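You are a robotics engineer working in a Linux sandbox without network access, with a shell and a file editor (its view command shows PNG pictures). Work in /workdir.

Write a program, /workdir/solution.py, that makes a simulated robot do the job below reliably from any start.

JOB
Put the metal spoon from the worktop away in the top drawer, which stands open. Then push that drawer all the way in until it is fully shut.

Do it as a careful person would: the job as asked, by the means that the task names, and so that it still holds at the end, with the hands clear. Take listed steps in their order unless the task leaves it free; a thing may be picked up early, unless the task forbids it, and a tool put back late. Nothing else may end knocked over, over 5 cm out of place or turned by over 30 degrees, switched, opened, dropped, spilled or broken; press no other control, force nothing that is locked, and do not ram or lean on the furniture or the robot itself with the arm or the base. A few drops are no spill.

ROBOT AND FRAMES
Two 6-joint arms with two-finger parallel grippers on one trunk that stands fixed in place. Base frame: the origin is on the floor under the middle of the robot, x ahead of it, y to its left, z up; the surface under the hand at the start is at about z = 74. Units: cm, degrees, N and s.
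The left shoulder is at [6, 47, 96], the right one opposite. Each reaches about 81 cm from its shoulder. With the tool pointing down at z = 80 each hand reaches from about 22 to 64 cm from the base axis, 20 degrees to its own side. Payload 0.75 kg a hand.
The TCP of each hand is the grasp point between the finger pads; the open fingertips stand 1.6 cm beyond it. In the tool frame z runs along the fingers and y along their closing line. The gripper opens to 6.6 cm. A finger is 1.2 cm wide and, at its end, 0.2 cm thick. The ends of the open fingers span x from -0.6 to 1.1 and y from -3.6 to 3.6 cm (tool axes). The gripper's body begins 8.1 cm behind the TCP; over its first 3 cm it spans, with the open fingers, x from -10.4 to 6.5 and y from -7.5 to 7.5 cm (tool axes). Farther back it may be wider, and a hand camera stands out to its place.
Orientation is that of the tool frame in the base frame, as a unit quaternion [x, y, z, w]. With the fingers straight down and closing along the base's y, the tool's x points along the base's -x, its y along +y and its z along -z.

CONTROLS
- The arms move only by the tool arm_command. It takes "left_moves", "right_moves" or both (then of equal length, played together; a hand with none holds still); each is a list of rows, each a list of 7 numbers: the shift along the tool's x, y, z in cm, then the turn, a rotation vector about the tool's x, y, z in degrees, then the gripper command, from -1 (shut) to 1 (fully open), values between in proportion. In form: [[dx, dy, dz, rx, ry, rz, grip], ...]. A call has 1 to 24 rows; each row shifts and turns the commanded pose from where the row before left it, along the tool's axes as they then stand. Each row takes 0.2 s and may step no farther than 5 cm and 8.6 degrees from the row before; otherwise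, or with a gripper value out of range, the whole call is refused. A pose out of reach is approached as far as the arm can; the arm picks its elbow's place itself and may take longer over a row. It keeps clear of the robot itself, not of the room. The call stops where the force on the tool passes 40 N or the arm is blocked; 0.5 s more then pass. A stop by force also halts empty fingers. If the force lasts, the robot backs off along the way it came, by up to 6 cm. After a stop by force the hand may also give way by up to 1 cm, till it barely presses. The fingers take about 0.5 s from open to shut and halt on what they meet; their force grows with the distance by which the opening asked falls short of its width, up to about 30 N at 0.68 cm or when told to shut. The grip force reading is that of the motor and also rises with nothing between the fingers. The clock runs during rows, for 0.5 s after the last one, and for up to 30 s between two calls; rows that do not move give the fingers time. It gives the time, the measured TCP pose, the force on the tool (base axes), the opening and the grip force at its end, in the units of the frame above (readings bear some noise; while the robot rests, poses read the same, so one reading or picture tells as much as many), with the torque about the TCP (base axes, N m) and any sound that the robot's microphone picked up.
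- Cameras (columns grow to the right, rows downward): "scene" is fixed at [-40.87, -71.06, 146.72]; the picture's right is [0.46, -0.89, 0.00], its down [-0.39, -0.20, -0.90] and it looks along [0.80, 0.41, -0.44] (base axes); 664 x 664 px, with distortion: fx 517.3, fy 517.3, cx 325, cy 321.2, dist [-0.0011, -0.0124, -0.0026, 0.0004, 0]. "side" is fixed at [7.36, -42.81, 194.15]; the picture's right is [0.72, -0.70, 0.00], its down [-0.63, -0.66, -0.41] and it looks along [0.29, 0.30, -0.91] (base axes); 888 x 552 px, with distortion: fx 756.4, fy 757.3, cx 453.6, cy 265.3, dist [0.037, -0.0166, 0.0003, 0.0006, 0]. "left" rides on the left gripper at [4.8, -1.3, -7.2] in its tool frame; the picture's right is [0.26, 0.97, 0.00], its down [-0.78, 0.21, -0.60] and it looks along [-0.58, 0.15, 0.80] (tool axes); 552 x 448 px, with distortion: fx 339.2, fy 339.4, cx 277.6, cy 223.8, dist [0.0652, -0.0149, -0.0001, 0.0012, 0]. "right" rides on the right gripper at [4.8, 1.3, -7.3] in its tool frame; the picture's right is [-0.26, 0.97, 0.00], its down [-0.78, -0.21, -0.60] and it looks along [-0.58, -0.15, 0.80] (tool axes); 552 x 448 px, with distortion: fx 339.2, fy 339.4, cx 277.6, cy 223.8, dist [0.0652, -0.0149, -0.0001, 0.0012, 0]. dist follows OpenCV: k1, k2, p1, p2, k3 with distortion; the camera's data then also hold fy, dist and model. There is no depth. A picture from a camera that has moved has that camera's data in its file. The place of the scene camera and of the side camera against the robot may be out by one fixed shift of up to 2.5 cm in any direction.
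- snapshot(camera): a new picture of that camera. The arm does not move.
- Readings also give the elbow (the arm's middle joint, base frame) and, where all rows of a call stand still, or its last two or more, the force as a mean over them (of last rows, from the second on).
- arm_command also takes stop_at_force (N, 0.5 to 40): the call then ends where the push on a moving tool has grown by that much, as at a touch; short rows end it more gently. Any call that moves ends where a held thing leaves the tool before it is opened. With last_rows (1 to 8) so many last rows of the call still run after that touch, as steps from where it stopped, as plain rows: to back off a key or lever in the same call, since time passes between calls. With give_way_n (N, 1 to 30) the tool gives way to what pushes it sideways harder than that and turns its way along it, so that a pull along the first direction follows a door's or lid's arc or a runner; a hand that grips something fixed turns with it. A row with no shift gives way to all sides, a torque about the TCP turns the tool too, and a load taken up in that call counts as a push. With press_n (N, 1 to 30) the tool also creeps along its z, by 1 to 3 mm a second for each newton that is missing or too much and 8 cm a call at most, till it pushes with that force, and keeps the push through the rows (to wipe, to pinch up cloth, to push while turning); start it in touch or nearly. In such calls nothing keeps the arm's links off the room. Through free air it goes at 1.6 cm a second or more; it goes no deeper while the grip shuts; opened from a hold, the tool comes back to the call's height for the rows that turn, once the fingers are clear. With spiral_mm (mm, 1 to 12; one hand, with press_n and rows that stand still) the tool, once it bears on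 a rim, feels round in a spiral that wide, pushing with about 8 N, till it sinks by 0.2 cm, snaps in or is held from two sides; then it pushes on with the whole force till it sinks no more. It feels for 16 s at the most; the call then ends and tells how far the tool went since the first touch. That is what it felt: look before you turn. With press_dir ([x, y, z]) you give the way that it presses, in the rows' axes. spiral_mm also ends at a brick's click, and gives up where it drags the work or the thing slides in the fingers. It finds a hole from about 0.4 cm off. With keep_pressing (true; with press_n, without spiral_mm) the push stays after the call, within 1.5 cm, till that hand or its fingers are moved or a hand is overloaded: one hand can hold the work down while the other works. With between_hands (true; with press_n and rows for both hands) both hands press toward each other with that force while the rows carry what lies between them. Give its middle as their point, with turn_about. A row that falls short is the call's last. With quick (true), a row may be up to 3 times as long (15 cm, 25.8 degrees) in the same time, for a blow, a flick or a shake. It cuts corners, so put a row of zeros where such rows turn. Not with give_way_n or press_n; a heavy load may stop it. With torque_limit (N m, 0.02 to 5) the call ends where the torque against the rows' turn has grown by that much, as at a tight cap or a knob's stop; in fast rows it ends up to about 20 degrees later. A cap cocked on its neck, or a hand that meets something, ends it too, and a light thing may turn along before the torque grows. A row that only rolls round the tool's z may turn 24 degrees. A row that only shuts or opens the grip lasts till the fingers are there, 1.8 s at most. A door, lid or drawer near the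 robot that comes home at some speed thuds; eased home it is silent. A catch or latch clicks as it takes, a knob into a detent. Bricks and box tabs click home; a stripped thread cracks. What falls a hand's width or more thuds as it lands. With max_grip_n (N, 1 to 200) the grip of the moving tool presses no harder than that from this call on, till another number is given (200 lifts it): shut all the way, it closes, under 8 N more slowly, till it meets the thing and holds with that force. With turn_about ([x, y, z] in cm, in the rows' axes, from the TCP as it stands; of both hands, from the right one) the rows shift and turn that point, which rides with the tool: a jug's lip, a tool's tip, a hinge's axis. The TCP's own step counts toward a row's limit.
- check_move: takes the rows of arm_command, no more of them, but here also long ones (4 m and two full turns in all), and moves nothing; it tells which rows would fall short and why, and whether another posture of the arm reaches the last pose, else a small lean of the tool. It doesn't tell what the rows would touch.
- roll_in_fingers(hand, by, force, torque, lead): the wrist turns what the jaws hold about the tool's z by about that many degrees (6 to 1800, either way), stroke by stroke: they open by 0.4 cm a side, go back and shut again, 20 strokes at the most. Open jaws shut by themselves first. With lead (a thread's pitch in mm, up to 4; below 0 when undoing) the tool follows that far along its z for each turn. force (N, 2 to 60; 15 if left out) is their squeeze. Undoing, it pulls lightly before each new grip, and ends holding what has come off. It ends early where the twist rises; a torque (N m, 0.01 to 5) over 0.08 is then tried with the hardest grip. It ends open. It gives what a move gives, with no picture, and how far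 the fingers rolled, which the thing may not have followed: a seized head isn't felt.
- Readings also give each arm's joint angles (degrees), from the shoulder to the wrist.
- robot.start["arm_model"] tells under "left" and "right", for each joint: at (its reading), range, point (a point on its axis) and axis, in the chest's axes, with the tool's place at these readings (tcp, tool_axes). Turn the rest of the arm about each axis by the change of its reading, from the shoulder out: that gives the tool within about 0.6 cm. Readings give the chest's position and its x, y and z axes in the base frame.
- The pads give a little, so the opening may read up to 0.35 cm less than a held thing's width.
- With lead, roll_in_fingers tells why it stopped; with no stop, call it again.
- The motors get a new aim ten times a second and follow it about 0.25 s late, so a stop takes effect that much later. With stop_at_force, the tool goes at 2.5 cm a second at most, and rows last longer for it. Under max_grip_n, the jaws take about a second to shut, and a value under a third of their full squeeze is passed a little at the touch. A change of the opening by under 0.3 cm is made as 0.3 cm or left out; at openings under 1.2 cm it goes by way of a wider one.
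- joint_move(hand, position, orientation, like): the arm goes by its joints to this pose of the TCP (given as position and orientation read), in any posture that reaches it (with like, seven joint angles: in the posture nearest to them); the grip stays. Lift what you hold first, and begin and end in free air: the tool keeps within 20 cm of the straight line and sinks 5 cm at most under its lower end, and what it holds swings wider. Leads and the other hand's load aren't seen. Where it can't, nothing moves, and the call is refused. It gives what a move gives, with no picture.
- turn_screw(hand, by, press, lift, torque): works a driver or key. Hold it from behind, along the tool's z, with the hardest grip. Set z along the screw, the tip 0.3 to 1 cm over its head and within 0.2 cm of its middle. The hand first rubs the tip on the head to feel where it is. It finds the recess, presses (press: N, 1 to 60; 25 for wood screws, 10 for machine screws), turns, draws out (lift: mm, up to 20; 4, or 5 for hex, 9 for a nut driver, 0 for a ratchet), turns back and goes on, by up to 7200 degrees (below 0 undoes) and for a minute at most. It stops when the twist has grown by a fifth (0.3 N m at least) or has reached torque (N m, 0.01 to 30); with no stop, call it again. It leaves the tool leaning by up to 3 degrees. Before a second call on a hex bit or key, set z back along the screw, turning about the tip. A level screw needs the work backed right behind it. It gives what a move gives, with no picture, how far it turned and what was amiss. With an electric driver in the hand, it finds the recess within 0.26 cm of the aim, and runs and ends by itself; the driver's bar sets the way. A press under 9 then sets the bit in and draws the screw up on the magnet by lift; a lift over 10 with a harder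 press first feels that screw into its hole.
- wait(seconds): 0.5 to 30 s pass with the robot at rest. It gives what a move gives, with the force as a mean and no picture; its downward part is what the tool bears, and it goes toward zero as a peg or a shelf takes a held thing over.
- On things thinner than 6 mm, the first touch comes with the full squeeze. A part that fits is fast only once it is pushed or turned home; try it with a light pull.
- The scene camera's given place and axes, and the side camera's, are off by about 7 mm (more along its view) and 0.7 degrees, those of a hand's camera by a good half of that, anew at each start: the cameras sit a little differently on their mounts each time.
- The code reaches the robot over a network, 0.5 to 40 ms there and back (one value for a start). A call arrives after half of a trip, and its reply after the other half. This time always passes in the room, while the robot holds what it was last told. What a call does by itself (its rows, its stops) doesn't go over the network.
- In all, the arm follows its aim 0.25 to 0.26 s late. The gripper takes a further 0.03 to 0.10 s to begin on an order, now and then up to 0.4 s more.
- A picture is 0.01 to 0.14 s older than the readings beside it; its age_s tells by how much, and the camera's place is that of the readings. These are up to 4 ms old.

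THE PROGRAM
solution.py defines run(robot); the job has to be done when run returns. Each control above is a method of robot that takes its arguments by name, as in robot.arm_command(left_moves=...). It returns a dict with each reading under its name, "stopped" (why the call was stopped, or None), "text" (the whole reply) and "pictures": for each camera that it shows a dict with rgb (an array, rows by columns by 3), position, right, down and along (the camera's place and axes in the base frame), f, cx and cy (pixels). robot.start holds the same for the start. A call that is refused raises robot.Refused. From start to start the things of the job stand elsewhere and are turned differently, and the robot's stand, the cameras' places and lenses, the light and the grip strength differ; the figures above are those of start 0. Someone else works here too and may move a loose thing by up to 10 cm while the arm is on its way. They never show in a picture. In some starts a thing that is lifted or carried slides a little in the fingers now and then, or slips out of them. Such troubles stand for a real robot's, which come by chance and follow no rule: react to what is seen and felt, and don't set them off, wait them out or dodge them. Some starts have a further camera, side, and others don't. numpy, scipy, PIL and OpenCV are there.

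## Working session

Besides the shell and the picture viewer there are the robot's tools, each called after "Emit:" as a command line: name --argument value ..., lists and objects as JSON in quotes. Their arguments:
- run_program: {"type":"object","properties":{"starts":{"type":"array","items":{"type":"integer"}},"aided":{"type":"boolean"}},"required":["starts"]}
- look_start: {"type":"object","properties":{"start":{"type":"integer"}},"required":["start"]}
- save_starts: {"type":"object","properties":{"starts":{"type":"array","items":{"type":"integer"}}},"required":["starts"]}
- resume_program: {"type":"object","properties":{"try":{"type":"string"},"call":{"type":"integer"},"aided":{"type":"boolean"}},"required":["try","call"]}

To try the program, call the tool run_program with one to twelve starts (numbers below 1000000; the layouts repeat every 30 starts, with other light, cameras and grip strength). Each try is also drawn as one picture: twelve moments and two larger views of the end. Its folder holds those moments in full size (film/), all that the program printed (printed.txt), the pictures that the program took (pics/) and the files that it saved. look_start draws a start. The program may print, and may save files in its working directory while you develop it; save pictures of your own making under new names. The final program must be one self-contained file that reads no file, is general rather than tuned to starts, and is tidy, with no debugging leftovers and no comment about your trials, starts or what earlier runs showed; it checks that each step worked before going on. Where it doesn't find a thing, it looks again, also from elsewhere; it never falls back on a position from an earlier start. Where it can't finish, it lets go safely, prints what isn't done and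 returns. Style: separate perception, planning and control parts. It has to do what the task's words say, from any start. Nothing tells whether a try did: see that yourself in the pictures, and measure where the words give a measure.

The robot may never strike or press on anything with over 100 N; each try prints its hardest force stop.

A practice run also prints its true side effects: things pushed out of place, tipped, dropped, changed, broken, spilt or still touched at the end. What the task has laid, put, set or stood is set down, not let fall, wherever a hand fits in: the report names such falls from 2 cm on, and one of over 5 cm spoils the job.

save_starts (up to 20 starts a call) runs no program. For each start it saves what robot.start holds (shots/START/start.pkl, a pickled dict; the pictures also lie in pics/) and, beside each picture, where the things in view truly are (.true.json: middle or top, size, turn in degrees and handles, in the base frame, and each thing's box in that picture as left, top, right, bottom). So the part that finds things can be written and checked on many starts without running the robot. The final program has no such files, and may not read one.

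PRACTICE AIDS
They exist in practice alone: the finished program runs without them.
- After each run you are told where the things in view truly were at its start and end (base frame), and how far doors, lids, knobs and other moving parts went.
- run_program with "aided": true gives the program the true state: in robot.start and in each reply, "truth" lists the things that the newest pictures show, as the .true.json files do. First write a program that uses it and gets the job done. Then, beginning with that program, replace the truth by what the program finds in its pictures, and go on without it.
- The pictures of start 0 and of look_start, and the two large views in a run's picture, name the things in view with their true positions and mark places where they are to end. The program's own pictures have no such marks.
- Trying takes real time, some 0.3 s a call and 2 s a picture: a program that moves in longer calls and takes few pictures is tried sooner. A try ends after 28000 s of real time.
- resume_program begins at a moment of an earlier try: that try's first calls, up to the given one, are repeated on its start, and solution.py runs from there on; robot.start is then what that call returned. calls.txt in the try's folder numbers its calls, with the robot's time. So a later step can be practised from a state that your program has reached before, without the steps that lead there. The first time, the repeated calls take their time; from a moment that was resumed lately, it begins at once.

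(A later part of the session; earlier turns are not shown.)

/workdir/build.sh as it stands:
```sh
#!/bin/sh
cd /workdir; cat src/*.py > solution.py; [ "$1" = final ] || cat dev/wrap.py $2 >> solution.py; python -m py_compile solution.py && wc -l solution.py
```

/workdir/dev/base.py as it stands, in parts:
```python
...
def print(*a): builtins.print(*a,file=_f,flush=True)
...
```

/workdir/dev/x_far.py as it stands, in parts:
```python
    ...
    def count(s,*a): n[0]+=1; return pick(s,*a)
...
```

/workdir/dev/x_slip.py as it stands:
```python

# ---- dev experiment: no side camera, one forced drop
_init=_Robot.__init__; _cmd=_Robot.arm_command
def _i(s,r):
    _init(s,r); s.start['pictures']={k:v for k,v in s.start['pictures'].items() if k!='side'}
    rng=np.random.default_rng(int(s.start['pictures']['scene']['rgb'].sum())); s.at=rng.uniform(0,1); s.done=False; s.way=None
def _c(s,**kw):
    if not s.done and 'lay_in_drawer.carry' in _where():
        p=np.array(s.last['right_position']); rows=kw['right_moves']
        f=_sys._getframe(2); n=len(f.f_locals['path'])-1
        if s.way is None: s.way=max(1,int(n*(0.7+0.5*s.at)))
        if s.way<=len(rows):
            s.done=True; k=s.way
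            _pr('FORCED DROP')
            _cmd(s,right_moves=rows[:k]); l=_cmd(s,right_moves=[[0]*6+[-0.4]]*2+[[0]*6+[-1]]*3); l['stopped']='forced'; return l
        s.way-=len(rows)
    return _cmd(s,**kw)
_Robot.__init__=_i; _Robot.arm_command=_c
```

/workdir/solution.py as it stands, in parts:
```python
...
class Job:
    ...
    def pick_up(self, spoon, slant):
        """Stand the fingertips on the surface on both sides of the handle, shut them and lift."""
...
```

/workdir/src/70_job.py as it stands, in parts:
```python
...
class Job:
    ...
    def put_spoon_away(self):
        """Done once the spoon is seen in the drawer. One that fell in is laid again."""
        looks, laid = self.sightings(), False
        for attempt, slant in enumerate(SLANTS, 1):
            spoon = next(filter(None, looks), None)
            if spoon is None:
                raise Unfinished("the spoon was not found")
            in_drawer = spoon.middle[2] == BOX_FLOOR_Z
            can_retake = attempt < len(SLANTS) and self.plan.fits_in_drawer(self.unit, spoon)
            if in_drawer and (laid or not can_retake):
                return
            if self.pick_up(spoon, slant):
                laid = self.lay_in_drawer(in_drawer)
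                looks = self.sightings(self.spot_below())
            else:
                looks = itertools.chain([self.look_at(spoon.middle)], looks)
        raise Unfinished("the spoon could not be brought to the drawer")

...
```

View /workdir/v/a.png

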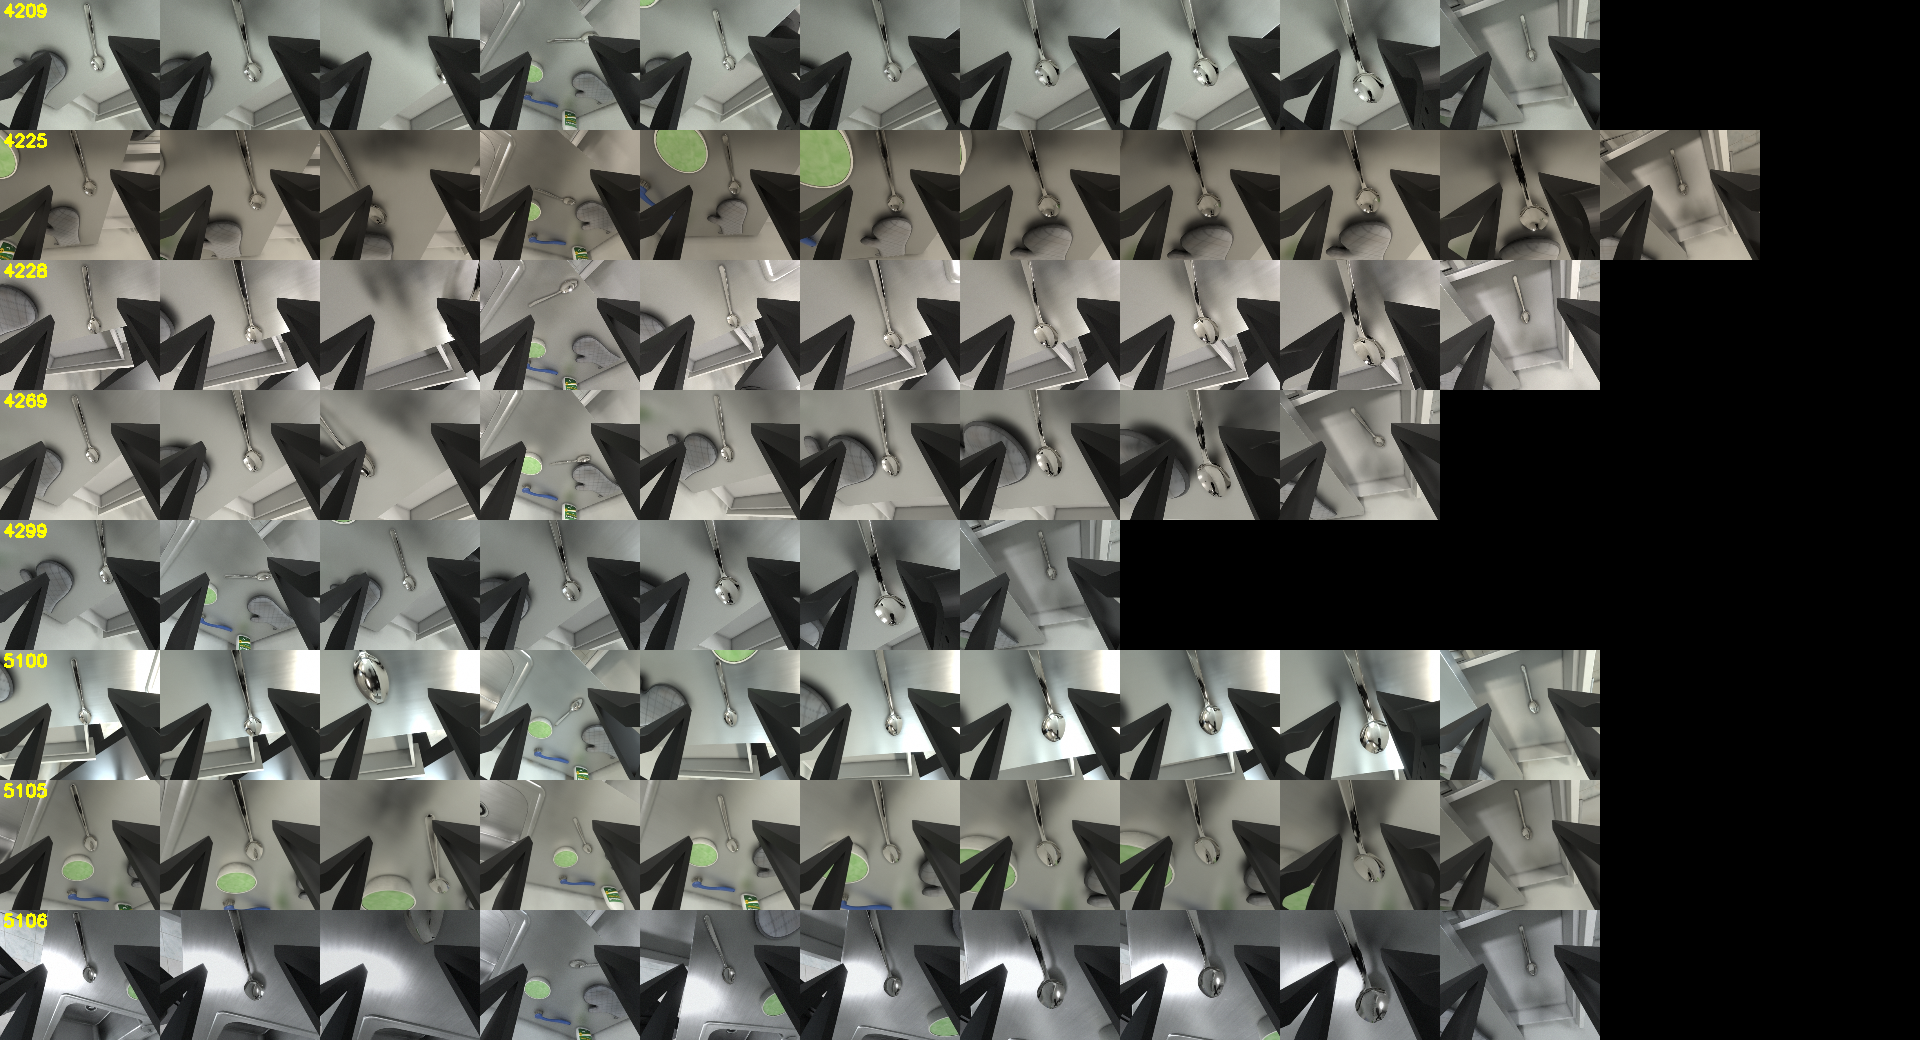

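```bash
cd /workdir && cp solution.py final_fdb1b96.py.bak && ./build.sh "" dev/x_slip.py
```

```text
1017 solution.py
```

Emit:
run_program --starts '[6001,6004,6009,6013,6016,6019,6023,6026]' --aided true

```text
start 6001: the program ran to its end; ended at 151 s after 80 calls; force stops 0; side effects: none; picture: runs/019_start6001/film.png
truly, at the start (base frame, cm): spoon middle [48.6, -36.1, 91.9], turned -168.0 degrees; top sink unit drawer inside top [61.9, -11.8, 76.8], turned -135.0 degrees; top sink unit drawer middle [57.2, -7.1, 78.7], slid to 32.0 (shut 0.0, open 47.5)
truly, at the end (base frame, cm): spoon middle [69.7, -33.0, 77.7], turned 42.0 degrees; top sink unit drawer middle [79.9, -29.7, 78.7], slid to -0.0 (shut 0.0, open 47.5)
truly, parts that move: top sink unit drawer slides from 0 (shut) to 475 (open) mm: 320 at the start, -0 to 320 on the way, -0 at the end; second sink unit drawer slides from 0 (shut) to 475 (open) mm: 0 at the start, 0 to 0 on the way, 0 at the end; third sink unit drawer slides from 0 (shut) to 475 (open) mm: 0 at the start, 0 to 0 on the way, 0 at the end
The spoon lies in the top drawer, and the drawer is shut.

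start 6004: the program ran to its end; ended at 88 s after 53 calls; force stops 0; side effects: spoon was dropped, not set down; picture: runs/019_start6004/film.png
truly, at the start (base frame, cm): spoon middle [42.7, -46.5, 91.9], turned 10.0 degrees; top sink unit drawer inside top [58.4, -15.3, 76.8], turned -135.0 degrees; top sink unit drawer middle [53.7, -10.6, 78.7], slid to 32.0 (shut 0.0, open 47.5); tub of dish soap paste middle [62.7, -47.2, 92.7], turned -135.0 degrees; oven glove middle [78.7, -24.8, 92.4], turned -130.0 degrees
truly, at the end (base frame, cm): spoon middle [67.9, -40.0, 77.7], turned 45.0 degrees; top sink unit drawer middle [76.3, -33.3, 78.7], slid to -0.0 (shut 0.0, open 47.5)
truly, parts that move: top sink unit drawer slides from 0 (shut) to 475 (open) mm: 320 at the start, 0 to 320 on the way, -0 at the end; second sink unit drawer slides from 0 (shut) to 475 (open) mm: 0 at the start, 0 to 0 on the way, 0 at the end; third sink unit drawer slides from 0 (shut) to 475 (open) mm: 0 at the start, 0 to 0 on the way, 0 at the end
The spoon lies in the top drawer, and the drawer is shut.

start 6009: the program ran to its end; ended at 94 s after 50 calls; force stops 0; side effects: spoon was dropped, not set down; picture: runs/019_start6009/film.png
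truly, at the start (base frame, cm): spoon middle [58.1, -33.5, 91.9], turned 96.0 degrees; top sink unit drawer inside top [61.9, -11.8, 76.8], turned -135.0 degrees; top sink unit drawer middle [57.2, -7.1, 78.7], slid to 32.0 (shut 0.0, open 47.5); tap spout middle [47.9, -93.5, 118.2], turned to 0.0 degrees (shut 0.0, open 60.0); tap lever middle [49.2, -103.2, 98.2], turned to 0.0 degrees (shut 0.0, open 40.0); plug middle [66.5, -85.2, 92.6], turned -135.0 degrees
truly, at the end (base frame, cm): spoon middle [71.3, -37.4, 77.7], turned 46.0 degrees; top sink unit drawer middle [79.9, -29.7, 78.7], slid to -0.0 (shut 0.0, open 47.5)
truly, parts that move: top sink unit drawer slides from 0 (shut) to 475 (open) mm: 320 at the start, -0 to 320 on the way, -0 at the end; tap spout turns from 0 (shut) to 60 (open) degrees: 0 at the start, 0 to 0 on the way, 0 at the end; tap lever turns from 0 (shut) to 40 (open) degrees: 0 at the start, 0 to 0 on the way, 0 at the end; second sink unit drawer slides from 0 (shut) to 475 (open) mm: 0 at the start, 0 to 0 on the way, 0 at the end; third sink unit drawer slides from 0 (shut) to 475 (open) mm: 0 at the start, 0 to 0 on the way, 0 at the end
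The spoon lies in the top drawer, and the drawer is shut.

start 6013: the program ran to its end; ended at 140 s after 75 calls; force stops 0; side effects: none; picture: runs/019_start6013/film.png
truly, at the start (base frame, cm): spoon middle [43.7, -49.3, 91.9], turned -177.0 degrees; top sink unit drawer inside top [58.4, -15.3, 76.8], turned -135.0 degrees; top sink unit drawer middle [53.7, -10.6, 78.7], slid to 32.0 (shut 0.0, open 47.5); tub of dish soap paste middle [64.9, -53.9, 92.7], turned -135.0 degrees
truly, at the end (base frame, cm): spoon middle [67.5, -34.7, 77.7], turned 44.0 degrees; top sink unit drawer middle [76.3, -33.3, 78.7], slid to -0.0 (shut 0.0, open 47.5)
truly, parts that move: top sink unit drawer slides from 0 (shut) to 475 (open) mm: 320 at the start, 0 to 320.1 on the way, -0 at the end; tap spout turns from 0 (shut) to 60 (open) degrees: 0 at the start, 0 to 0 on the way, 0 at the end; second sink unit drawer slides from 0 (shut) to 475 (open) mm: 0 at the start, 0 to 0 on the way, 0 at the end; third sink unit drawer slides from 0 (shut) to 475 (open) mm: 0 at the start, 0 to 0 on the way, 0 at the end
The spoon lies in the top drawer, and the drawer is shut.

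start 6016: the program ran to its end; ended at 132 s after 70 calls; force stops 0; side effects: none; picture: runs/019_start6016/film.png
truly, at the start (base frame, cm): spoon middle [54.8, -38.5, 91.9], turned -114.0 degrees; top sink unit drawer inside top [61.9, -11.8, 76.8], turned -135.0 degrees; top sink unit drawer middle [57.2, -7.1, 78.7], slid to 32.0 (shut 0.0, open 47.5); tap spout middle [48.0, -93.5, 118.2], turned to 0.0 degrees (shut 0.0, open 60.0); tap lever middle [49.2, -103.2, 98.2], turned to 0.0 degrees (shut 0.0, open 40.0)
truly, at the end (base frame, cm): spoon middle [69.1, -32.2, 77.7], turned 45.0 degrees; top sink unit drawer middle [79.9, -29.7, 78.7], slid to -0.0 (shut 0.0, open 47.5)
truly, parts that move: top sink unit drawer slides from 0 (shut) to 475 (open) mm: 320 at the start, -0 to 321.7 on the way, -0 at the end; tap spout turns from 0 (shut) to 60 (open) degrees: 0 at the start, 0 to 0 on the way, 0 at the end; tap lever turns from 0 (shut) to 40 (open) degrees: 0 at the start, 0 to 0 on the way, 0 at the end; second sink unit drawer slides from 0 (shut) to 475 (open) mm: 0 at the start, 0 to 0 on the way, 0 at the end; third sink unit drawer slides from 0 (shut) to 475 (open) mm: 0 at the start, 0 to 0 on the way, 0 at the end
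The spoon lies in the top drawer, and the drawer is shut.

start 6019: the program ran to its end; ended at 123 s after 69 calls; force stops 0; side effects: none; picture: runs/019_start6019/film.png
truly, at the start (base frame, cm): spoon middle [33.2, -48.6, 91.9], turned 35.0 degrees; top sink unit drawer inside top [58.4, -15.3, 76.8], turned -135.0 degrees; top sink unit drawer middle [53.7, -10.6, 78.7], slid to 32.0 (shut 0.0, open 47.5); tub of dish soap paste middle [63.4, -55.4, 92.7], turned -135.0 degrees
truly, at the end (base frame, cm): spoon middle [65.2, -36.1, 77.7], turned 45.0 degrees; top sink unit drawer middle [76.3, -33.3, 78.7], slid to -0.0 (shut 0.0, open 47.5)
truly, parts that move: top sink unit drawer slides from 0 (shut) to 475 (open) mm: 320 at the start, -0 to 320.4 on the way, -0 at the end; second sink unit drawer slides from 0 (shut) to 475 (open) mm: 0 at the start, 0 to 0 on the way, 0 at the end; third sink unit drawer slides from 0 (shut) to 475 (open) mm: 0 at the start, 0 to 0 on the way, 0 at the end
The spoon lies in the top drawer, and the drawer is shut.

start 6023: the program ran to its end; ended at 138 s after 76 calls; force stops 0; side effects: none; picture: runs/019_start6023/film.png
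truly, at the start (base frame, cm): spoon middle [50.6, -44.6, 91.9], turned 165.0 degrees; top sink unit drawer inside top [65.4, -15.3, 76.8], turned -135.0 degrees; top sink unit drawer middle [60.8, -10.6, 78.7], slid to 32.0 (shut 0.0, open 47.5)
truly, at the end (base frame, cm): spoon middle [73.6, -36.0, 77.7], turned 47.0 degrees; top sink unit drawer middle [83.4, -33.3, 78.7], slid to -0.0 (shut 0.0, open 47.5)
truly, parts that move: top sink unit drawer slides from 0 (shut) to 475 (open) mm: 320 at the start, 0 to 321.7 on the way, -0 at the end; second sink unit drawer slides from 0 (shut) to 475 (open) mm: 0 at the start, 0 to 0 on the way, 0 at the end; third sink unit drawer slides from 0 (shut) to 475 (open) mm: 0 at the start, 0 to 0 on the way, 0 at the end
The spoon lies in the top drawer, and the drawer is shut.

start 6026: the program ran to its end; ended at 135 s after 73 calls; force stops 0; side effects: none; picture: runs/019_start6026/film.png
truly, at the start (base frame, cm): spoon middle [50.6, -33.2, 91.9], turned -79.0 degrees; top sink unit drawer inside top [58.4, -15.3, 76.8], turned -135.0 degrees; top sink unit drawer middle [53.7, -10.6, 78.7], slid to 32.0 (shut 0.0, open 47.5)
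truly, at the end (base frame, cm): spoon middle [65.4, -36.5, 77.7], turned 47.0 degrees; top sink unit drawer middle [76.3, -33.3, 78.7], slid to -0.0 (shut 0.0, open 47.5)
truly, parts that move: top sink unit drawer slides from 0 (shut) to 475 (open) mm: 320 at the start, 0 to 323.7 on the way, -0 at the end; second sink unit drawer slides from 0 (shut) to 475 (open) mm: 0 at the start, 0 to 0 on the way, 0 at the end; third sink unit drawer slides from 0 (shut) to 475 (open) mm: 0 at the start, 0 to 0 on the way, 0 at the end
The spoon lies in the top drawer, and the drawer is shut.
```

```bash
cd /workdir && ./build.sh final && sha1sum solution.py && cmp solution.py final_fdb1b96.py.bak && echo same && for d in runs/019*; do echo $d; grep -A2 "FORCED DROP" $d/trace.txt | tail -1 | grep -o "sp=.*" | cut -c1-60; grep -c "pick_up.ease" $d/trace.txt; done
```

```text
960 solution.py
fdb1b965a97bad4bf34e334d71c0d89e39a1f2ca  solution.py
same
runs/019_start6001
sp=[46.2, -9.9, 77.7],42.0,17  heard: thud
2
runs/019_start6004
sp=[44.7, -16.8, 77.6],45.0,14  heard: thud
1
runs/019_start6009
sp=[48.1, -14.3, 77.6],46.0,14 
1
runs/019_start6013
sp=[42.1, -12.2, 77.6],30.0,4 
2
runs/019_start6016
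sp=[45.8, -10.4, 77.6],42.0,0 
2
runs/019_start6019
sp=[41.9, -17.4, 77.7],46.0,17  heard: thud
2
runs/019_start6023
sp=[49.6, -13.7, 77.7],47.0,17 
2
runs/019_start6026
sp=[42.2, -13.6, 77.6],45.0,0  heard: thud
2
```

```bash
cd /workdir && python - <<'E'
def sub(f,a,b):
    s=open(f).read(); assert s.count(a)==1,(f,a); open(f,'w').write(s.replace(a,b))
sub('src/70_job.py','''            if in_drawer and (laid or not can_retake):
                return
''','''            if in_drawer and (laid or not can_retake):
                if not laid:
                    print("Not done: set the spoon down (it fell in and could not be taken again).")
                return
''')
E
./build.sh final; awk 'length>100' solution.py; diff solution.py final_fdb1b96.py.bak; rm final_fdb1b96.py.bak; sha1sum solution.py
```

```text
962 solution.py
850,851d849
<                 if not laid:
<                     print("Not done: set the spoon down (it fell in and could not be taken again).")
ca16db0e23808f39fc9d0f2360f03e711d593ea6  solution.py
```

Emit:
run_program --starts '[7200,7203,7206,7209,7211,7213,7216,7219,7221,7223,7226,7229]' --aided false

```text
start 7200: the program ran to its end; ended at 96 s after 50 calls; force stops 0; side effects: none; picture: runs/020_start7200/film.png
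truly, at the start (base frame, cm): spoon middle [49.6, -40.2, 91.9], turned 140.0 degrees; top sink unit drawer inside top [58.4, -15.3, 76.8], turned -135.0 degrees; top sink unit drawer middle [53.7, -10.6, 78.7], slid to 32.0 (shut 0.0, open 47.5); tub of dish soap paste middle [63.5, -55.3, 92.7], turned -135.0 degrees
truly, at the end (base frame, cm): spoon middle [66.6, -35.9, 77.7], turned 49.0 degrees; top sink unit drawer middle [76.3, -33.3, 78.7], slid to -0.0 (shut 0.0, open 47.5)
truly, parts that move: top sink unit drawer slides from 0 (shut) to 475 (open) mm: 320 at the start, 0 to 322.7 on the way, -0 at the end; second sink unit drawer slides from 0 (shut) to 475 (open) mm: 0 at the start, 0 to 0 on the way, 0 at the end; third sink unit drawer slides from 0 (shut) to 475 (open) mm: 0 at the start, 0 to 0 on the way, 0 at the end
The spoon lies in the top drawer, and the drawer is shut.

start 7203: the program ran to its end; ended at 103 s after 53 calls; force stops 0; side effects: none; picture: runs/020_start7203/film.png
truly, at the start (base frame, cm): spoon middle [52.2, -36.3, 91.9], turned -133.0 degrees; top sink unit drawer inside top [58.4, -15.3, 76.8], turned -135.0 degrees; top sink unit drawer middle [53.7, -10.6, 78.7], slid to 32.0 (shut 0.0, open 47.5)
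truly, at the end (base frame, cm): spoon middle [65.9, -36.4, 77.7], turned 51.0 degrees; top sink unit drawer middle [76.3, -33.3, 78.7], slid to -0.0 (shut 0.0, open 47.5)
truly, parts that move: top sink unit drawer slides from 0 (shut) to 475 (open) mm: 320 at the start, -0 to 320 on the way, -0 at the end; second sink unit drawer slides from 0 (shut) to 475 (open) mm: 0 at the start, 0 to 0 on the way, 0 at the end; third sink unit drawer slides from 0 (shut) to 475 (open) mm: 0 at the start, 0 to 0 on the way, 0 at the end
The spoon lies in the top drawer, and the drawer is shut.

start 7206: the program ran to its end; ended at 103 s after 53 calls; force stops 0; side effects: none; picture: runs/020_start7206/film.png
truly, at the start (base frame, cm): spoon middle [49.6, -40.4, 91.9], turned -100.0 degrees; top sink unit drawer inside top [58.4, -15.3, 76.8], turned -135.0 degrees; top sink unit drawer middle [53.7, -10.6, 78.7], slid to 32.0 (shut 0.0, open 47.5)
truly, at the end (base frame, cm): spoon middle [66.0, -36.1, 77.7], turned 44.0 degrees; top sink unit drawer middle [76.3, -33.3, 78.7], slid to -0.0 (shut 0.0, open 47.5)
truly, parts that move: top sink unit drawer slides from 0 (shut) to 475 (open) mm: 320 at the start, -0 to 320 on the way, -0 at the end; second sink unit drawer slides from 0 (shut) to 475 (open) mm: 0 at the start, 0 to 0 on the way, 0 at the end; third sink unit drawer slides from 0 (shut) to 475 (open) mm: 0 at the start, 0 to 0 on the way, 0 at the end
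The spoon lies in the top drawer, and the drawer is shut.

start 7209: the program ran to its end; ended at 109 s after 61 calls; force stops 0; side effects: none; picture: runs/020_start7209/film.png
truly, at the start (base frame, cm): spoon middle [58.1, -33.5, 91.9], turned 96.0 degrees; top sink unit drawer inside top [61.9, -11.8, 76.8], turned -135.0 degrees; top sink unit drawer middle [57.2, -7.1, 78.7], slid to 32.0 (shut 0.0, open 47.5); tap spout middle [48.0, -93.5, 118.2], turned to 0.0 degrees (shut 0.0, open 60.0)
truly, at the end (base frame, cm): spoon middle [68.4, -33.5, 77.7], turned 45.0 degrees; top sink unit drawer middle [79.9, -29.7, 78.7], slid to -0.0 (shut 0.0, open 47.5)
truly, parts that move: top sink unit drawer slides from 0 (shut) to 475 (open) mm: 320 at the start, -0 to 320.3 on the way, -0 at the end; tap spout turns from 0 (shut) to 60 (open) degrees: 0 at the start, 0 to 0 on the way, 0 at the end; second sink unit drawer slides from 0 (shut) to 475 (open) mm: 0 at the start, 0 to 0 on the way, 0 at the end; third sink unit drawer slides from 0 (shut) to 475 (open) mm: 0 at the start, 0 to 0 on the way, 0 at the end
The spoon lies in the top drawer, and the drawer is shut.

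start 7211: the program ran to its end; ended at 94 s after 50 calls; force stops 0; side effects: none; picture: runs/020_start7211/film.png
truly, at the start (base frame, cm): spoon middle [55.4, -41.6, 91.9], turned 113.0 degrees; top sink unit drawer inside top [58.4, -15.3, 76.8], turned -135.0 degrees; top sink unit drawer middle [53.7, -10.6, 78.7], slid to 32.0 (shut 0.0, open 47.5); tub of dish soap paste middle [69.3, -53.7, 92.7], turned -135.0 degrees; oven glove middle [78.7, -24.8, 92.4], turned -130.0 degrees
truly, at the end (base frame, cm): spoon middle [66.3, -36.3, 77.7], turned 41.0 degrees; top sink unit drawer middle [76.3, -33.3, 78.7], slid to -0.0 (shut 0.0, open 47.5)
truly, parts that move: top sink unit drawer slides from 0 (shut) to 475 (open) mm: 320 at the start, -0 to 320 on the way, -0 at the end; second sink unit drawer slides from 0 (shut) to 475 (open) mm: 0 at the start, 0 to 0 on the way, 0 at the end; third sink unit drawer slides from 0 (shut) to 475 (open) mm: 0 at the start, 0 to 0 on the way, 0 at the end
The spoon lies in the top drawer, and the drawer is shut.

start 7213: the program ran to its end; ended at 125 s after 63 calls; force stops 0; side effects: none; picture: runs/020_start7213/film.png
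truly, at the start (base frame, cm): spoon middle [43.7, -49.4, 91.9], turned -177.0 degrees; top sink unit drawer inside top [58.4, -15.3, 76.8], turned -135.0 degrees; top sink unit drawer middle [53.7, -10.6, 78.7], slid to 32.0 (shut 0.0, open 47.5); tub of dish soap paste middle [64.8, -54.0, 92.7], turned -135.0 degrees
truly, at the end (base frame, cm): spoon middle [64.4, -34.2, 77.7], turned 54.0 degrees; top sink unit drawer middle [76.3, -33.3, 78.7], slid to -0.0 (shut 0.0, open 47.5)
truly, parts that move: top sink unit drawer slides from 0 (shut) to 475 (open) mm: 320 at the start, -0 to 320 on the way, -0 at the end; second sink unit drawer slides from 0 (shut) to 475 (open) mm: 0 at the start, 0 to 0 on the way, 0 at the end; third sink unit drawer slides from 0 (shut) to 475 (open) mm: 0 at the start, 0 to 0 on the way, 0 at the end
The spoon lies in the top drawer, and the drawer is shut.

start 7216: the program ran to its end; ended at 120 s after 61 calls; force stops 0; side effects: none; picture: runs/020_start7216/film.png
truly, at the start (base frame, cm): spoon middle [54.8, -38.5, 91.9], turned -114.0 degrees; top sink unit drawer inside top [61.9, -11.8, 76.8], turned -135.0 degrees; top sink unit drawer middle [57.2, -7.1, 78.7], slid to 32.0 (shut 0.0, open 47.5); tap spout middle [47.9, -93.5, 118.2], turned to 0.0 degrees (shut 0.0, open 60.0); tap lever middle [49.2, -103.2, 98.2], turned to 0.0 degrees (shut 0.0, open 40.0); plug middle [66.5, -85.2, 92.6], turned -135.0 degrees
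truly, at the end (base frame, cm): spoon middle [69.3, -32.9, 77.7], turned 41.0 degrees; top sink unit drawer middle [79.9, -29.7, 78.7], slid to -0.0 (shut 0.0, open 47.5)
truly, parts that move: top sink unit drawer slides from 0 (shut) to 475 (open) mm: 320 at the start, -0 to 320 on the way, -0 at the end; tap spout turns from 0 (shut) to 60 (open) degrees: 0 at the start, 0 to 0 on the way, 0 at the end; tap lever turns from 0 (shut) to 40 (open) degrees: 0 at the start, 0 to 0 on the way, 0 at the end; second sink unit drawer slides from 0 (shut) to 475 (open) mm: 0 at the start, 0 to 0 on the way, 0 at the end; third sink unit drawer slides from 0 (shut) to 475 (open) mm: 0 at the start, 0 to 0 on the way, 0 at the end
The spoon lies in the top drawer, and the drawer is shut.

start 7219: the program ran to its end; ended at 100 s after 53 calls; force stops 0; side effects: none; picture: runs/020_start7219/film.png
truly, at the start (base frame, cm): spoon middle [33.2, -48.6, 91.9], turned 35.0 degrees; top sink unit drawer inside top [58.4, -15.3, 76.8], turned -135.0 degrees; top sink unit drawer middle [53.7, -10.6, 78.7], slid to 32.0 (shut 0.0, open 47.5)
truly, at the end (base frame, cm): spoon middle [64.3, -37.8, 77.7], turned 45.0 degrees; top sink unit drawer middle [76.3, -33.3, 78.7], slid to -0.0 (shut 0.0, open 47.5)
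truly, parts that move: top sink unit drawer slides from 0 (shut) to 475 (open) mm: 320 at the start, 0 to 320 on the way, -0 at the end; second sink unit drawer slides from 0 (shut) to 475 (open) mm: 0 at the start, 0 to 0 on the way, 0 at the end; third sink unit drawer slides from 0 (shut) to 475 (open) mm: 0 at the start, 0 to 0 on the way, 0 at the end
The spoon lies in the top drawer, and the drawer is shut.

start 7221: the program ran to its end; ended at 94 s after 49 calls; force stops 0; side effects: none; picture: runs/020_start7221/film.png
truly, at the start (base frame, cm): spoon middle [53.9, -41.1, 91.9], turned -82.0 degrees; top sink unit drawer inside top [58.4, -15.3, 76.8], turned -135.0 degrees; top sink unit drawer middle [53.7, -10.6, 78.7], slid to 32.0 (shut 0.0, open 47.5)
truly, at the end (base frame, cm): spoon middle [67.6, -35.4, 77.7], turned 42.0 degrees; top sink unit drawer middle [76.3, -33.3, 78.7], slid to -0.0 (shut 0.0, open 47.5)
truly, parts that move: top sink unit drawer slides from 0 (shut) to 475 (open) mm: 320 at the start, -0 to 321.6 on the way, -0 at the end; second sink unit drawer slides from 0 (shut) to 475 (open) mm: 0 at the start, 0 to 0 on the way, 0 at the end; third sink unit drawer slides from 0 (shut) to 475 (open) mm: 0 at the start, 0 to 0 on the way, 0 at the end
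The spoon lies in the top drawer, and the drawer is shut.

start 7223: the program ran to its end; ended at 99 s after 51 calls; force stops 0; side effects: none; picture: runs/020_start7223/film.png
truly, at the start (base frame, cm): spoon middle [50.6, -44.6, 91.9], turned 165.0 degrees; top sink unit drawer inside top [65.4, -15.3, 76.8], turned -135.0 degrees; top sink unit drawer middle [60.8, -10.6, 78.7], slid to 32.0 (shut 0.0, open 47.5); tub of dish soap paste middle [68.5, -57.3, 92.7], turned -135.0 degrees
truly, at the end (base frame, cm): spoon middle [72.9, -36.0, 77.7], turned 50.0 degrees; top sink unit drawer middle [83.4, -33.3, 78.7], slid to -0.0 (shut 0.0, open 47.5)
truly, parts that move: top sink unit drawer slides from 0 (shut) to 475 (open) mm: 320 at the start, -0 to 320.2 on the way, -0 at the end; second sink unit drawer slides from 0 (shut) to 475 (open) mm: 0 at the start, 0 to 0 on the way, 0 at the end; third sink unit drawer slides from 0 (shut) to 475 (open) mm: 0 at the start, 0 to 0 on the way, 0 at the end
The spoon lies in the top drawer, and the drawer is shut.

start 7226: the program ran to its end; ended at 114 s after 60 calls; force stops 0; side effects: none; picture: runs/020_start7226/film.png
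truly, at the start (base frame, cm): spoon middle [50.6, -33.2, 91.9], turned -79.0 degrees; top sink unit drawer inside top [58.4, -15.3, 76.8], turned -135.0 degrees; top sink unit drawer middle [53.7, -10.6, 78.7], slid to 32.0 (shut 0.0, open 47.5); tub of dish soap paste middle [69.9, -48.9, 92.7], turned -135.0 degrees
truly, at the end (base frame, cm): spoon middle [65.9, -35.5, 77.7], turned 47.0 degrees; top sink unit drawer middle [76.3, -33.3, 78.7], slid to -0.0 (shut 0.0, open 47.5)
truly, parts that move: top sink unit drawer slides from 0 (shut) to 475 (open) mm: 320 at the start, 0 to 320 on the way, -0 at the end; second sink unit drawer slides from 0 (shut) to 475 (open) mm: 0 at the start, 0 to 0 on the way, 0 at the end; third sink unit drawer slides from 0 (shut) to 475 (open) mm: 0 at the start, 0 to 0 on the way, 0 at the end
The spoon lies in the top drawer, and the drawer is shut.

start 7229: the program ran to its end; ended at 93 s after 49 calls; force stops 0; side effects: none; picture: runs/020_start7229/film.png
truly, at the start (base frame, cm): spoon middle [47.0, -47.7, 91.9], turned 6.0 degrees; top sink unit drawer inside top [61.9, -18.8, 76.8], turned -135.0 degrees; top sink unit drawer middle [57.2, -14.2, 78.7], slid to 32.0 (shut 0.0, open 47.5); tub of dish soap paste middle [73.7, -58.1, 92.7], turned -135.0 degrees
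truly, at the end (base frame, cm): spoon middle [68.9, -40.4, 77.7], turned 48.0 degrees; top sink unit drawer middle [79.9, -36.8, 78.7], slid to -0.0 (shut 0.0, open 47.5)
truly, parts that move: top sink unit drawer slides from 0 (shut) to 475 (open) mm: 320 at the start, 0 to 320 on the way, -0 at the end; second sink unit drawer slides from 0 (shut) to 475 (open) mm: 0 at the start, 0 to 0 on the way, 0 at the end; third sink unit drawer slides from 0 (shut) to 475 (open) mm: 0 at the start, 0 to 0 on the way, 0 at the end
The spoon lies in the top drawer, and the drawer is shut.
```

Emit:
run_program --starts '[8101,8102,8105,8108,8110,8112,8114,8115,8118,8124,8127,8128]' --aided false

```text
start 8101: the program ran to its end; ended at 138 s after 72 calls; force stops 0; side effects: none; picture: runs/021_start8101/film.png
truly, at the start (base frame, cm): spoon middle [48.6, -36.1, 91.9], turned -168.0 degrees; top sink unit drawer inside top [61.9, -11.8, 76.8], turned -135.0 degrees; top sink unit drawer middle [57.2, -7.1, 78.7], slid to 32.0 (shut 0.0, open 47.5)
truly, at the end (base frame, cm): spoon middle [69.4, -33.1, 77.7], turned 41.0 degrees; top sink unit drawer middle [79.9, -29.7, 78.7], slid to -0.0 (shut 0.0, open 47.5)
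truly, parts that move: top sink unit drawer slides from 0 (shut) to 475 (open) mm: 320 at the start, -0 to 320 on the way, -0 at the end; second sink unit drawer slides from 0 (shut) to 475 (open) mm: 0 at the start, 0 to 0 on the way, 0 at the end; third sink unit drawer slides from 0 (shut) to 475 (open) mm: 0 at the start, 0 to 0 on the way, 0 at the end
The spoon lies in the top drawer, and the drawer is shut.

start 8102: the program ran to its end; ended at 101 s after 54 calls; force stops 0; side effects: none; picture: runs/021_start8102/film.png
truly, at the start (base frame, cm): spoon middle [41.0, -49.2, 91.9], turned 123.0 degrees; top sink unit drawer inside top [58.4, -15.3, 76.8], turned -135.0 degrees; top sink unit drawer middle [53.7, -10.6, 78.7], slid to 32.0 (shut 0.0, open 47.5); tub of dish soap paste middle [64.3, -48.7, 92.7], turned -135.0 degrees
truly, at the end (base frame, cm): spoon middle [65.7, -35.8, 77.7], turned 45.0 degrees; top sink unit drawer middle [76.3, -33.3, 78.7], slid to -0.0 (shut 0.0, open 47.5)
truly, parts that move: top sink unit drawer slides from 0 (shut) to 475 (open) mm: 320 at the start, 0 to 320.1 on the way, -0 at the end; tap spout turns from 0 (shut) to 60 (open) degrees: 0 at the start, 0 to 0 on the way, 0 at the end; second sink unit drawer slides from 0 (shut) to 475 (open) mm: 0 at the start, 0 to 0 on the way, 0 at the end; third sink unit drawer slides from 0 (shut) to 475 (open) mm: 0 at the start, 0 to 0 on the way, 0 at the end
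The spoon lies in the top drawer, and the drawer is shut.

start 8105: the program ran to its end; ended at 96 s after 51 calls; force stops 0; side effects: none; picture: runs/021_start8105/film.png
truly, at the start (base frame, cm): spoon middle [48.7, -48.6, 91.9], turned 6.0 degrees; top sink unit drawer inside top [58.4, -15.3, 76.8], turned -135.0 degrees; top sink unit drawer middle [53.7, -10.6, 78.7], slid to 32.0 (shut 0.0, open 47.5)
truly, at the end (base frame, cm): spoon middle [65.2, -35.4, 77.7], turned 42.0 degrees; top sink unit drawer middle [76.3, -33.3, 78.7], slid to -0.0 (shut 0.0, open 47.5)
truly, parts that move: top sink unit drawer slides from 0 (shut) to 475 (open) mm: 320 at the start, 0 to 320 on the way, -0 at the end; second sink unit drawer slides from 0 (shut) to 475 (open) mm: 0 at the start, 0 to 0 on the way, 0 at the end; third sink unit drawer slides from 0 (shut) to 475 (open) mm: 0 at the start, 0 to 0 on the way, 0 at the end
The spoon lies in the top drawer, and the drawer is shut.

start 8108: the program ran to its end; ended at 94 s after 49 calls; force stops 0; side effects: none; picture: runs/021_start8108/film.png
truly, at the start (base frame, cm): spoon middle [49.8, -38.6, 91.9], turned 137.0 degrees; top sink unit drawer inside top [58.4, -15.3, 76.8], turned -135.0 degrees; top sink unit drawer middle [53.7, -10.6, 78.7], slid to 32.0 (shut 0.0, open 47.5)
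truly, at the end (base frame, cm): spoon middle [65.9, -36.3, 77.7], turned 45.0 degrees; top sink unit drawer middle [76.3, -33.3, 78.7], slid to -0.0 (shut 0.0, open 47.5)
truly, parts that move: top sink unit drawer slides from 0 (shut) to 475 (open) mm: 320 at the start, 0 to 320 on the way, -0 at the end; second sink unit drawer slides from 0 (shut) to 475 (open) mm: 0 at the start, 0 to 0 on the way, 0 at the end; third sink unit drawer slides from 0 (shut) to 475 (open) mm: 0 at the start, 0 to 0 on the way, 0 at the end
The spoon lies in the top drawer, and the drawer is shut.

start 8110: the program ran to its end; ended at 164 s after 118 calls; force stops 0; side effects: none; picture: runs/021_start8110/film.png
truly, at the start (base frame, cm): spoon middle [48.9, -46.7, 91.9], turned 61.0 degrees; top sink unit drawer inside top [58.4, -15.3, 76.8], turned -135.0 degrees; top sink unit drawer middle [53.7, -10.6, 78.7], slid to 32.0 (shut 0.0, open 47.5); tub of dish soap paste middle [64.1, -48.5, 92.7], turned -135.0 degrees
truly, at the end (base frame, cm): spoon middle [58.3, -43.8, 91.9], turned 54.0 degrees; top sink unit drawer inside top [58.4, -15.3, 76.8], turned -135.0 degrees; top sink unit drawer middle [53.7, -10.6, 78.7], slid to 32.0 (shut 0.0, open 47.5); tub of dish soap paste middle [64.3, -47.5, 92.7], turned -135.0 degrees
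truly, parts that move: top sink unit drawer slides from 0 (shut) to 475 (open) mm: 320 at the start, 320 to 320 on the way, 320 at the end; tap spout turns from 0 (shut) to 60 (open) degrees: 0 at the start, 0 to 0 on the way, 0 at the end; second sink unit drawer slides from 0 (shut) to 475 (open) mm: 0 at the start, 0 to 0 on the way, 0 at the end
Not done: put the spoon in the top drawer and shut the top drawer (the spoon could not be brought to the drawer).

start 8112: the program ran to its end; ended at 94 s after 49 calls; force stops 0; side effects: none; picture: runs/021_start8112/film.png
truly, at the start (base frame, cm): spoon middle [40.5, -45.9, 91.9], turned -60.0 degrees; top sink unit drawer inside top [58.4, -15.3, 76.8], turned -135.0 degrees; top sink unit drawer middle [53.7, -10.6, 78.7], slid to 32.0 (shut 0.0, open 47.5)
truly, at the end (base frame, cm): spoon middle [65.6, -36.4, 77.7], turned 45.0 degrees; top sink unit drawer middle [76.3, -33.3, 78.7], slid to -0.0 (shut 0.0, open 47.5)
truly, parts that move: top sink unit drawer slides from 0 (shut) to 475 (open) mm: 320 at the start, -0 to 320 on the way, -0 at the end; second sink unit drawer slides from 0 (shut) to 475 (open) mm: 0 at the start, 0 to 0 on the way, 0 at the end; third sink unit drawer slides from 0 (shut) to 475 (open) mm: 0 at the start, 0 to 0 on the way, 0 at the end
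The spoon lies in the top drawer, and the drawer is shut.

start 8114: the program ran to its end; ended at 93 s after 49 calls; force stops 0; side effects: none; picture: runs/021_start8114/film.png
truly, at the start (base frame, cm): spoon middle [42.2, -37.3, 91.9], turned 52.0 degrees; top sink unit drawer inside top [58.4, -15.3, 76.8], turned -135.0 degrees; top sink unit drawer middle [53.7, -10.6, 78.7], slid to 32.0 (shut 0.0, open 47.5)
truly, at the end (base frame, cm): spoon middle [65.6, -36.2, 77.7], turned 43.0 degrees; top sink unit drawer middle [76.3, -33.3, 78.7], slid to -0.0 (shut 0.0, open 47.5)
truly, parts that move: top sink unit drawer slides from 0 (shut) to 475 (open) mm: 320 at the start, -0 to 320 on the way, -0 at the end; second sink unit drawer slides from 0 (shut) to 475 (open) mm: 0 at the start, 0 to 0 on the way, 0 at the end; third sink unit drawer slides from 0 (shut) to 475 (open) mm: 0 at the start, 0 to 0 on the way, 0 at the end
The spoon lies in the top drawer, and the drawer is shut.

start 8115: the program ran to its end; ended at 96 s after 50 calls; force stops 0; side effects: none; picture: runs/021_start8115/film.png
truly, at the start (base frame, cm): spoon middle [52.0, -36.3, 91.9], turned -22.0 degrees; top sink unit drawer inside top [61.9, -11.8, 76.8], turned -135.0 degrees; top sink unit drawer middle [57.2, -7.1, 78.7], slid to 32.0 (shut 0.0, open 47.5); tap spout middle [47.9, -93.5, 118.2], turned to 0.0 degrees (shut 0.0, open 60.0)
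truly, at the end (base frame, cm): spoon middle [68.5, -32.7, 77.7], turned 44.0 degrees; top sink unit drawer middle [79.9, -29.7, 78.7], slid to -0.0 (shut 0.0, open 47.5)
truly, parts that move: top sink unit drawer slides from 0 (shut) to 475 (open) mm: 320 at the start, -0 to 320 on the way, -0 at the end; tap spout turns from 0 (shut) to 60 (open) degrees: 0 at the start, 0 to 0 on the way, 0 at the end; second sink unit drawer slides from 0 (shut) to 475 (open) mm: 0 at the start, 0 to 0 on the way, 0 at the end; third sink unit drawer slides from 0 (shut) to 475 (open) mm: 0 at the start, 0 to 0 on the way, 0 at the end
The spoon lies in the top drawer, and the drawer is shut.

start 8118: the program ran to its end; ended at 104 s after 52 calls; force stops 0; side effects: none; picture: runs/021_start8118/film.png
truly, at the start (base frame, cm): spoon middle [54.2, -43.9, 91.9], turned -102.0 degrees; top sink unit drawer inside top [61.9, -11.8, 76.8], turned -135.0 degrees; top sink unit drawer middle [57.2, -7.1, 78.7], slid to 32.0 (shut 0.0, open 47.5); tap spout middle [47.9, -93.5, 118.2], turned to 0.0 degrees (shut 0.0, open 60.0); tap lever middle [49.2, -103.2, 98.2], turned to 0.0 degrees (shut 0.0, open 40.0)
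truly, at the end (base frame, cm): spoon middle [69.2, -32.5, 77.7], turned 44.0 degrees; top sink unit drawer middle [79.9, -29.7, 78.7], slid to -0.0 (shut 0.0, open 47.5)
truly, parts that move: top sink unit drawer slides from 0 (shut) to 475 (open) mm: 320 at the start, -0 to 323 on the way, -0 at the end; tap spout turns from 0 (shut) to 60 (open) degrees: 0 at the start, 0 to 0 on the way, 0 at the end; tap lever turns from 0 (shut) to 40 (open) degrees: 0 at the start, 0 to 0 on the way, 0 at the end; second sink unit drawer slides from 0 (shut) to 475 (open) mm: 0 at the start, 0 to 0 on the way, 0 at the end; third sink unit drawer slides from 0 (shut) to 475 (open) mm: 0 at the start, 0 to 0 on the way, 0 at the end
The spoon lies in the top drawer, and the drawer is shut.

start 8124: the program ran to its end; ended at 114 s after 59 calls; force stops 0; side effects: none; picture: runs/021_start8124/film.png
truly, at the start (base frame, cm): spoon middle [50.2, -34.8, 91.9], turned -91.0 degrees; top sink unit drawer inside top [61.9, -11.8, 76.8], turned -135.0 degrees; top sink unit drawer middle [57.2, -7.1, 78.7], slid to 32.0 (shut 0.0, open 47.5)
truly, at the end (base frame, cm): spoon middle [69.1, -32.1, 77.7], turned 45.0 degrees; top sink unit drawer middle [79.9, -29.7, 78.7], slid to -0.0 (shut 0.0, open 47.5)
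truly, parts that move: top sink unit drawer slides from 0 (shut) to 475 (open) mm: 320 at the start, 0 to 320 on the way, -0 at the end; second sink unit drawer slides from 0 (shut) to 475 (open) mm: 0 at the start, 0 to 0 on the way, 0 at the end; third sink unit drawer slides from 0 (shut) to 475 (open) mm: 0 at the start, 0 to 0 on the way, 0 at the end
The spoon lies in the top drawer, and the drawer is shut.

start 8127: the program ran to its end; ended at 109 s after 57 calls; force stops 0; side effects: none; picture: runs/021_start8127/film.png
truly, at the start (base frame, cm): spoon middle [51.1, -44.2, 91.9], turned -103.0 degrees; top sink unit drawer inside top [58.4, -15.3, 76.8], turned -135.0 degrees; top sink unit drawer middle [53.7, -10.6, 78.7], slid to 32.0 (shut 0.0, open 47.5)
truly, at the end (base frame, cm): spoon middle [64.1, -37.3, 77.7], turned 42.0 degrees; top sink unit drawer middle [76.3, -33.3, 78.7], slid to -0.0 (shut 0.0, open 47.5)
truly, parts that move: top sink unit drawer slides from 0 (shut) to 475 (open) mm: 320 at the start, -0 to 320 on the way, -0 at the end; second sink unit drawer slides from 0 (shut) to 475 (open) mm: 0 at the start, 0 to 0 on the way, 0 at the end; third sink unit drawer slides from 0 (shut) to 475 (open) mm: 0 at the start, 0 to 0 on the way, 0 at the end
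The spoon lies in the top drawer, and the drawer is shut.

start 8128: the program ran to its end; ended at 95 s after 51 calls; force stops 0; side effects: none; picture: runs/021_start8128/film.png
truly, at the start (base frame, cm): spoon middle [54.0, -35.2, 91.9], turned 121.0 degrees; top sink unit drawer inside top [61.9, -11.8, 76.8], turned -135.0 degrees; top sink unit drawer middle [57.2, -7.1, 78.7], slid to 32.0 (shut 0.0, open 47.5)
truly, at the end (base frame, cm): spoon middle [69.5, -32.2, 77.7], turned 45.0 degrees; top sink unit drawer middle [79.9, -29.7, 78.7], slid to -0.0 (shut 0.0, open 47.5)
truly, parts that move: top sink unit drawer slides from 0 (shut) to 475 (open) mm: 320 at the start, -0 to 320 on the way, -0 at the end; second sink unit drawer slides from 0 (shut) to 475 (open) mm: 0 at the start, 0 to 0 on the way, 0 at the end; third sink unit drawer slides from 0 (shut) to 475 (open) mm: 0 at the start, 0 to 0 on the way, 0 at the end
The spoon lies in the top drawer, and the drawer is shut.
```

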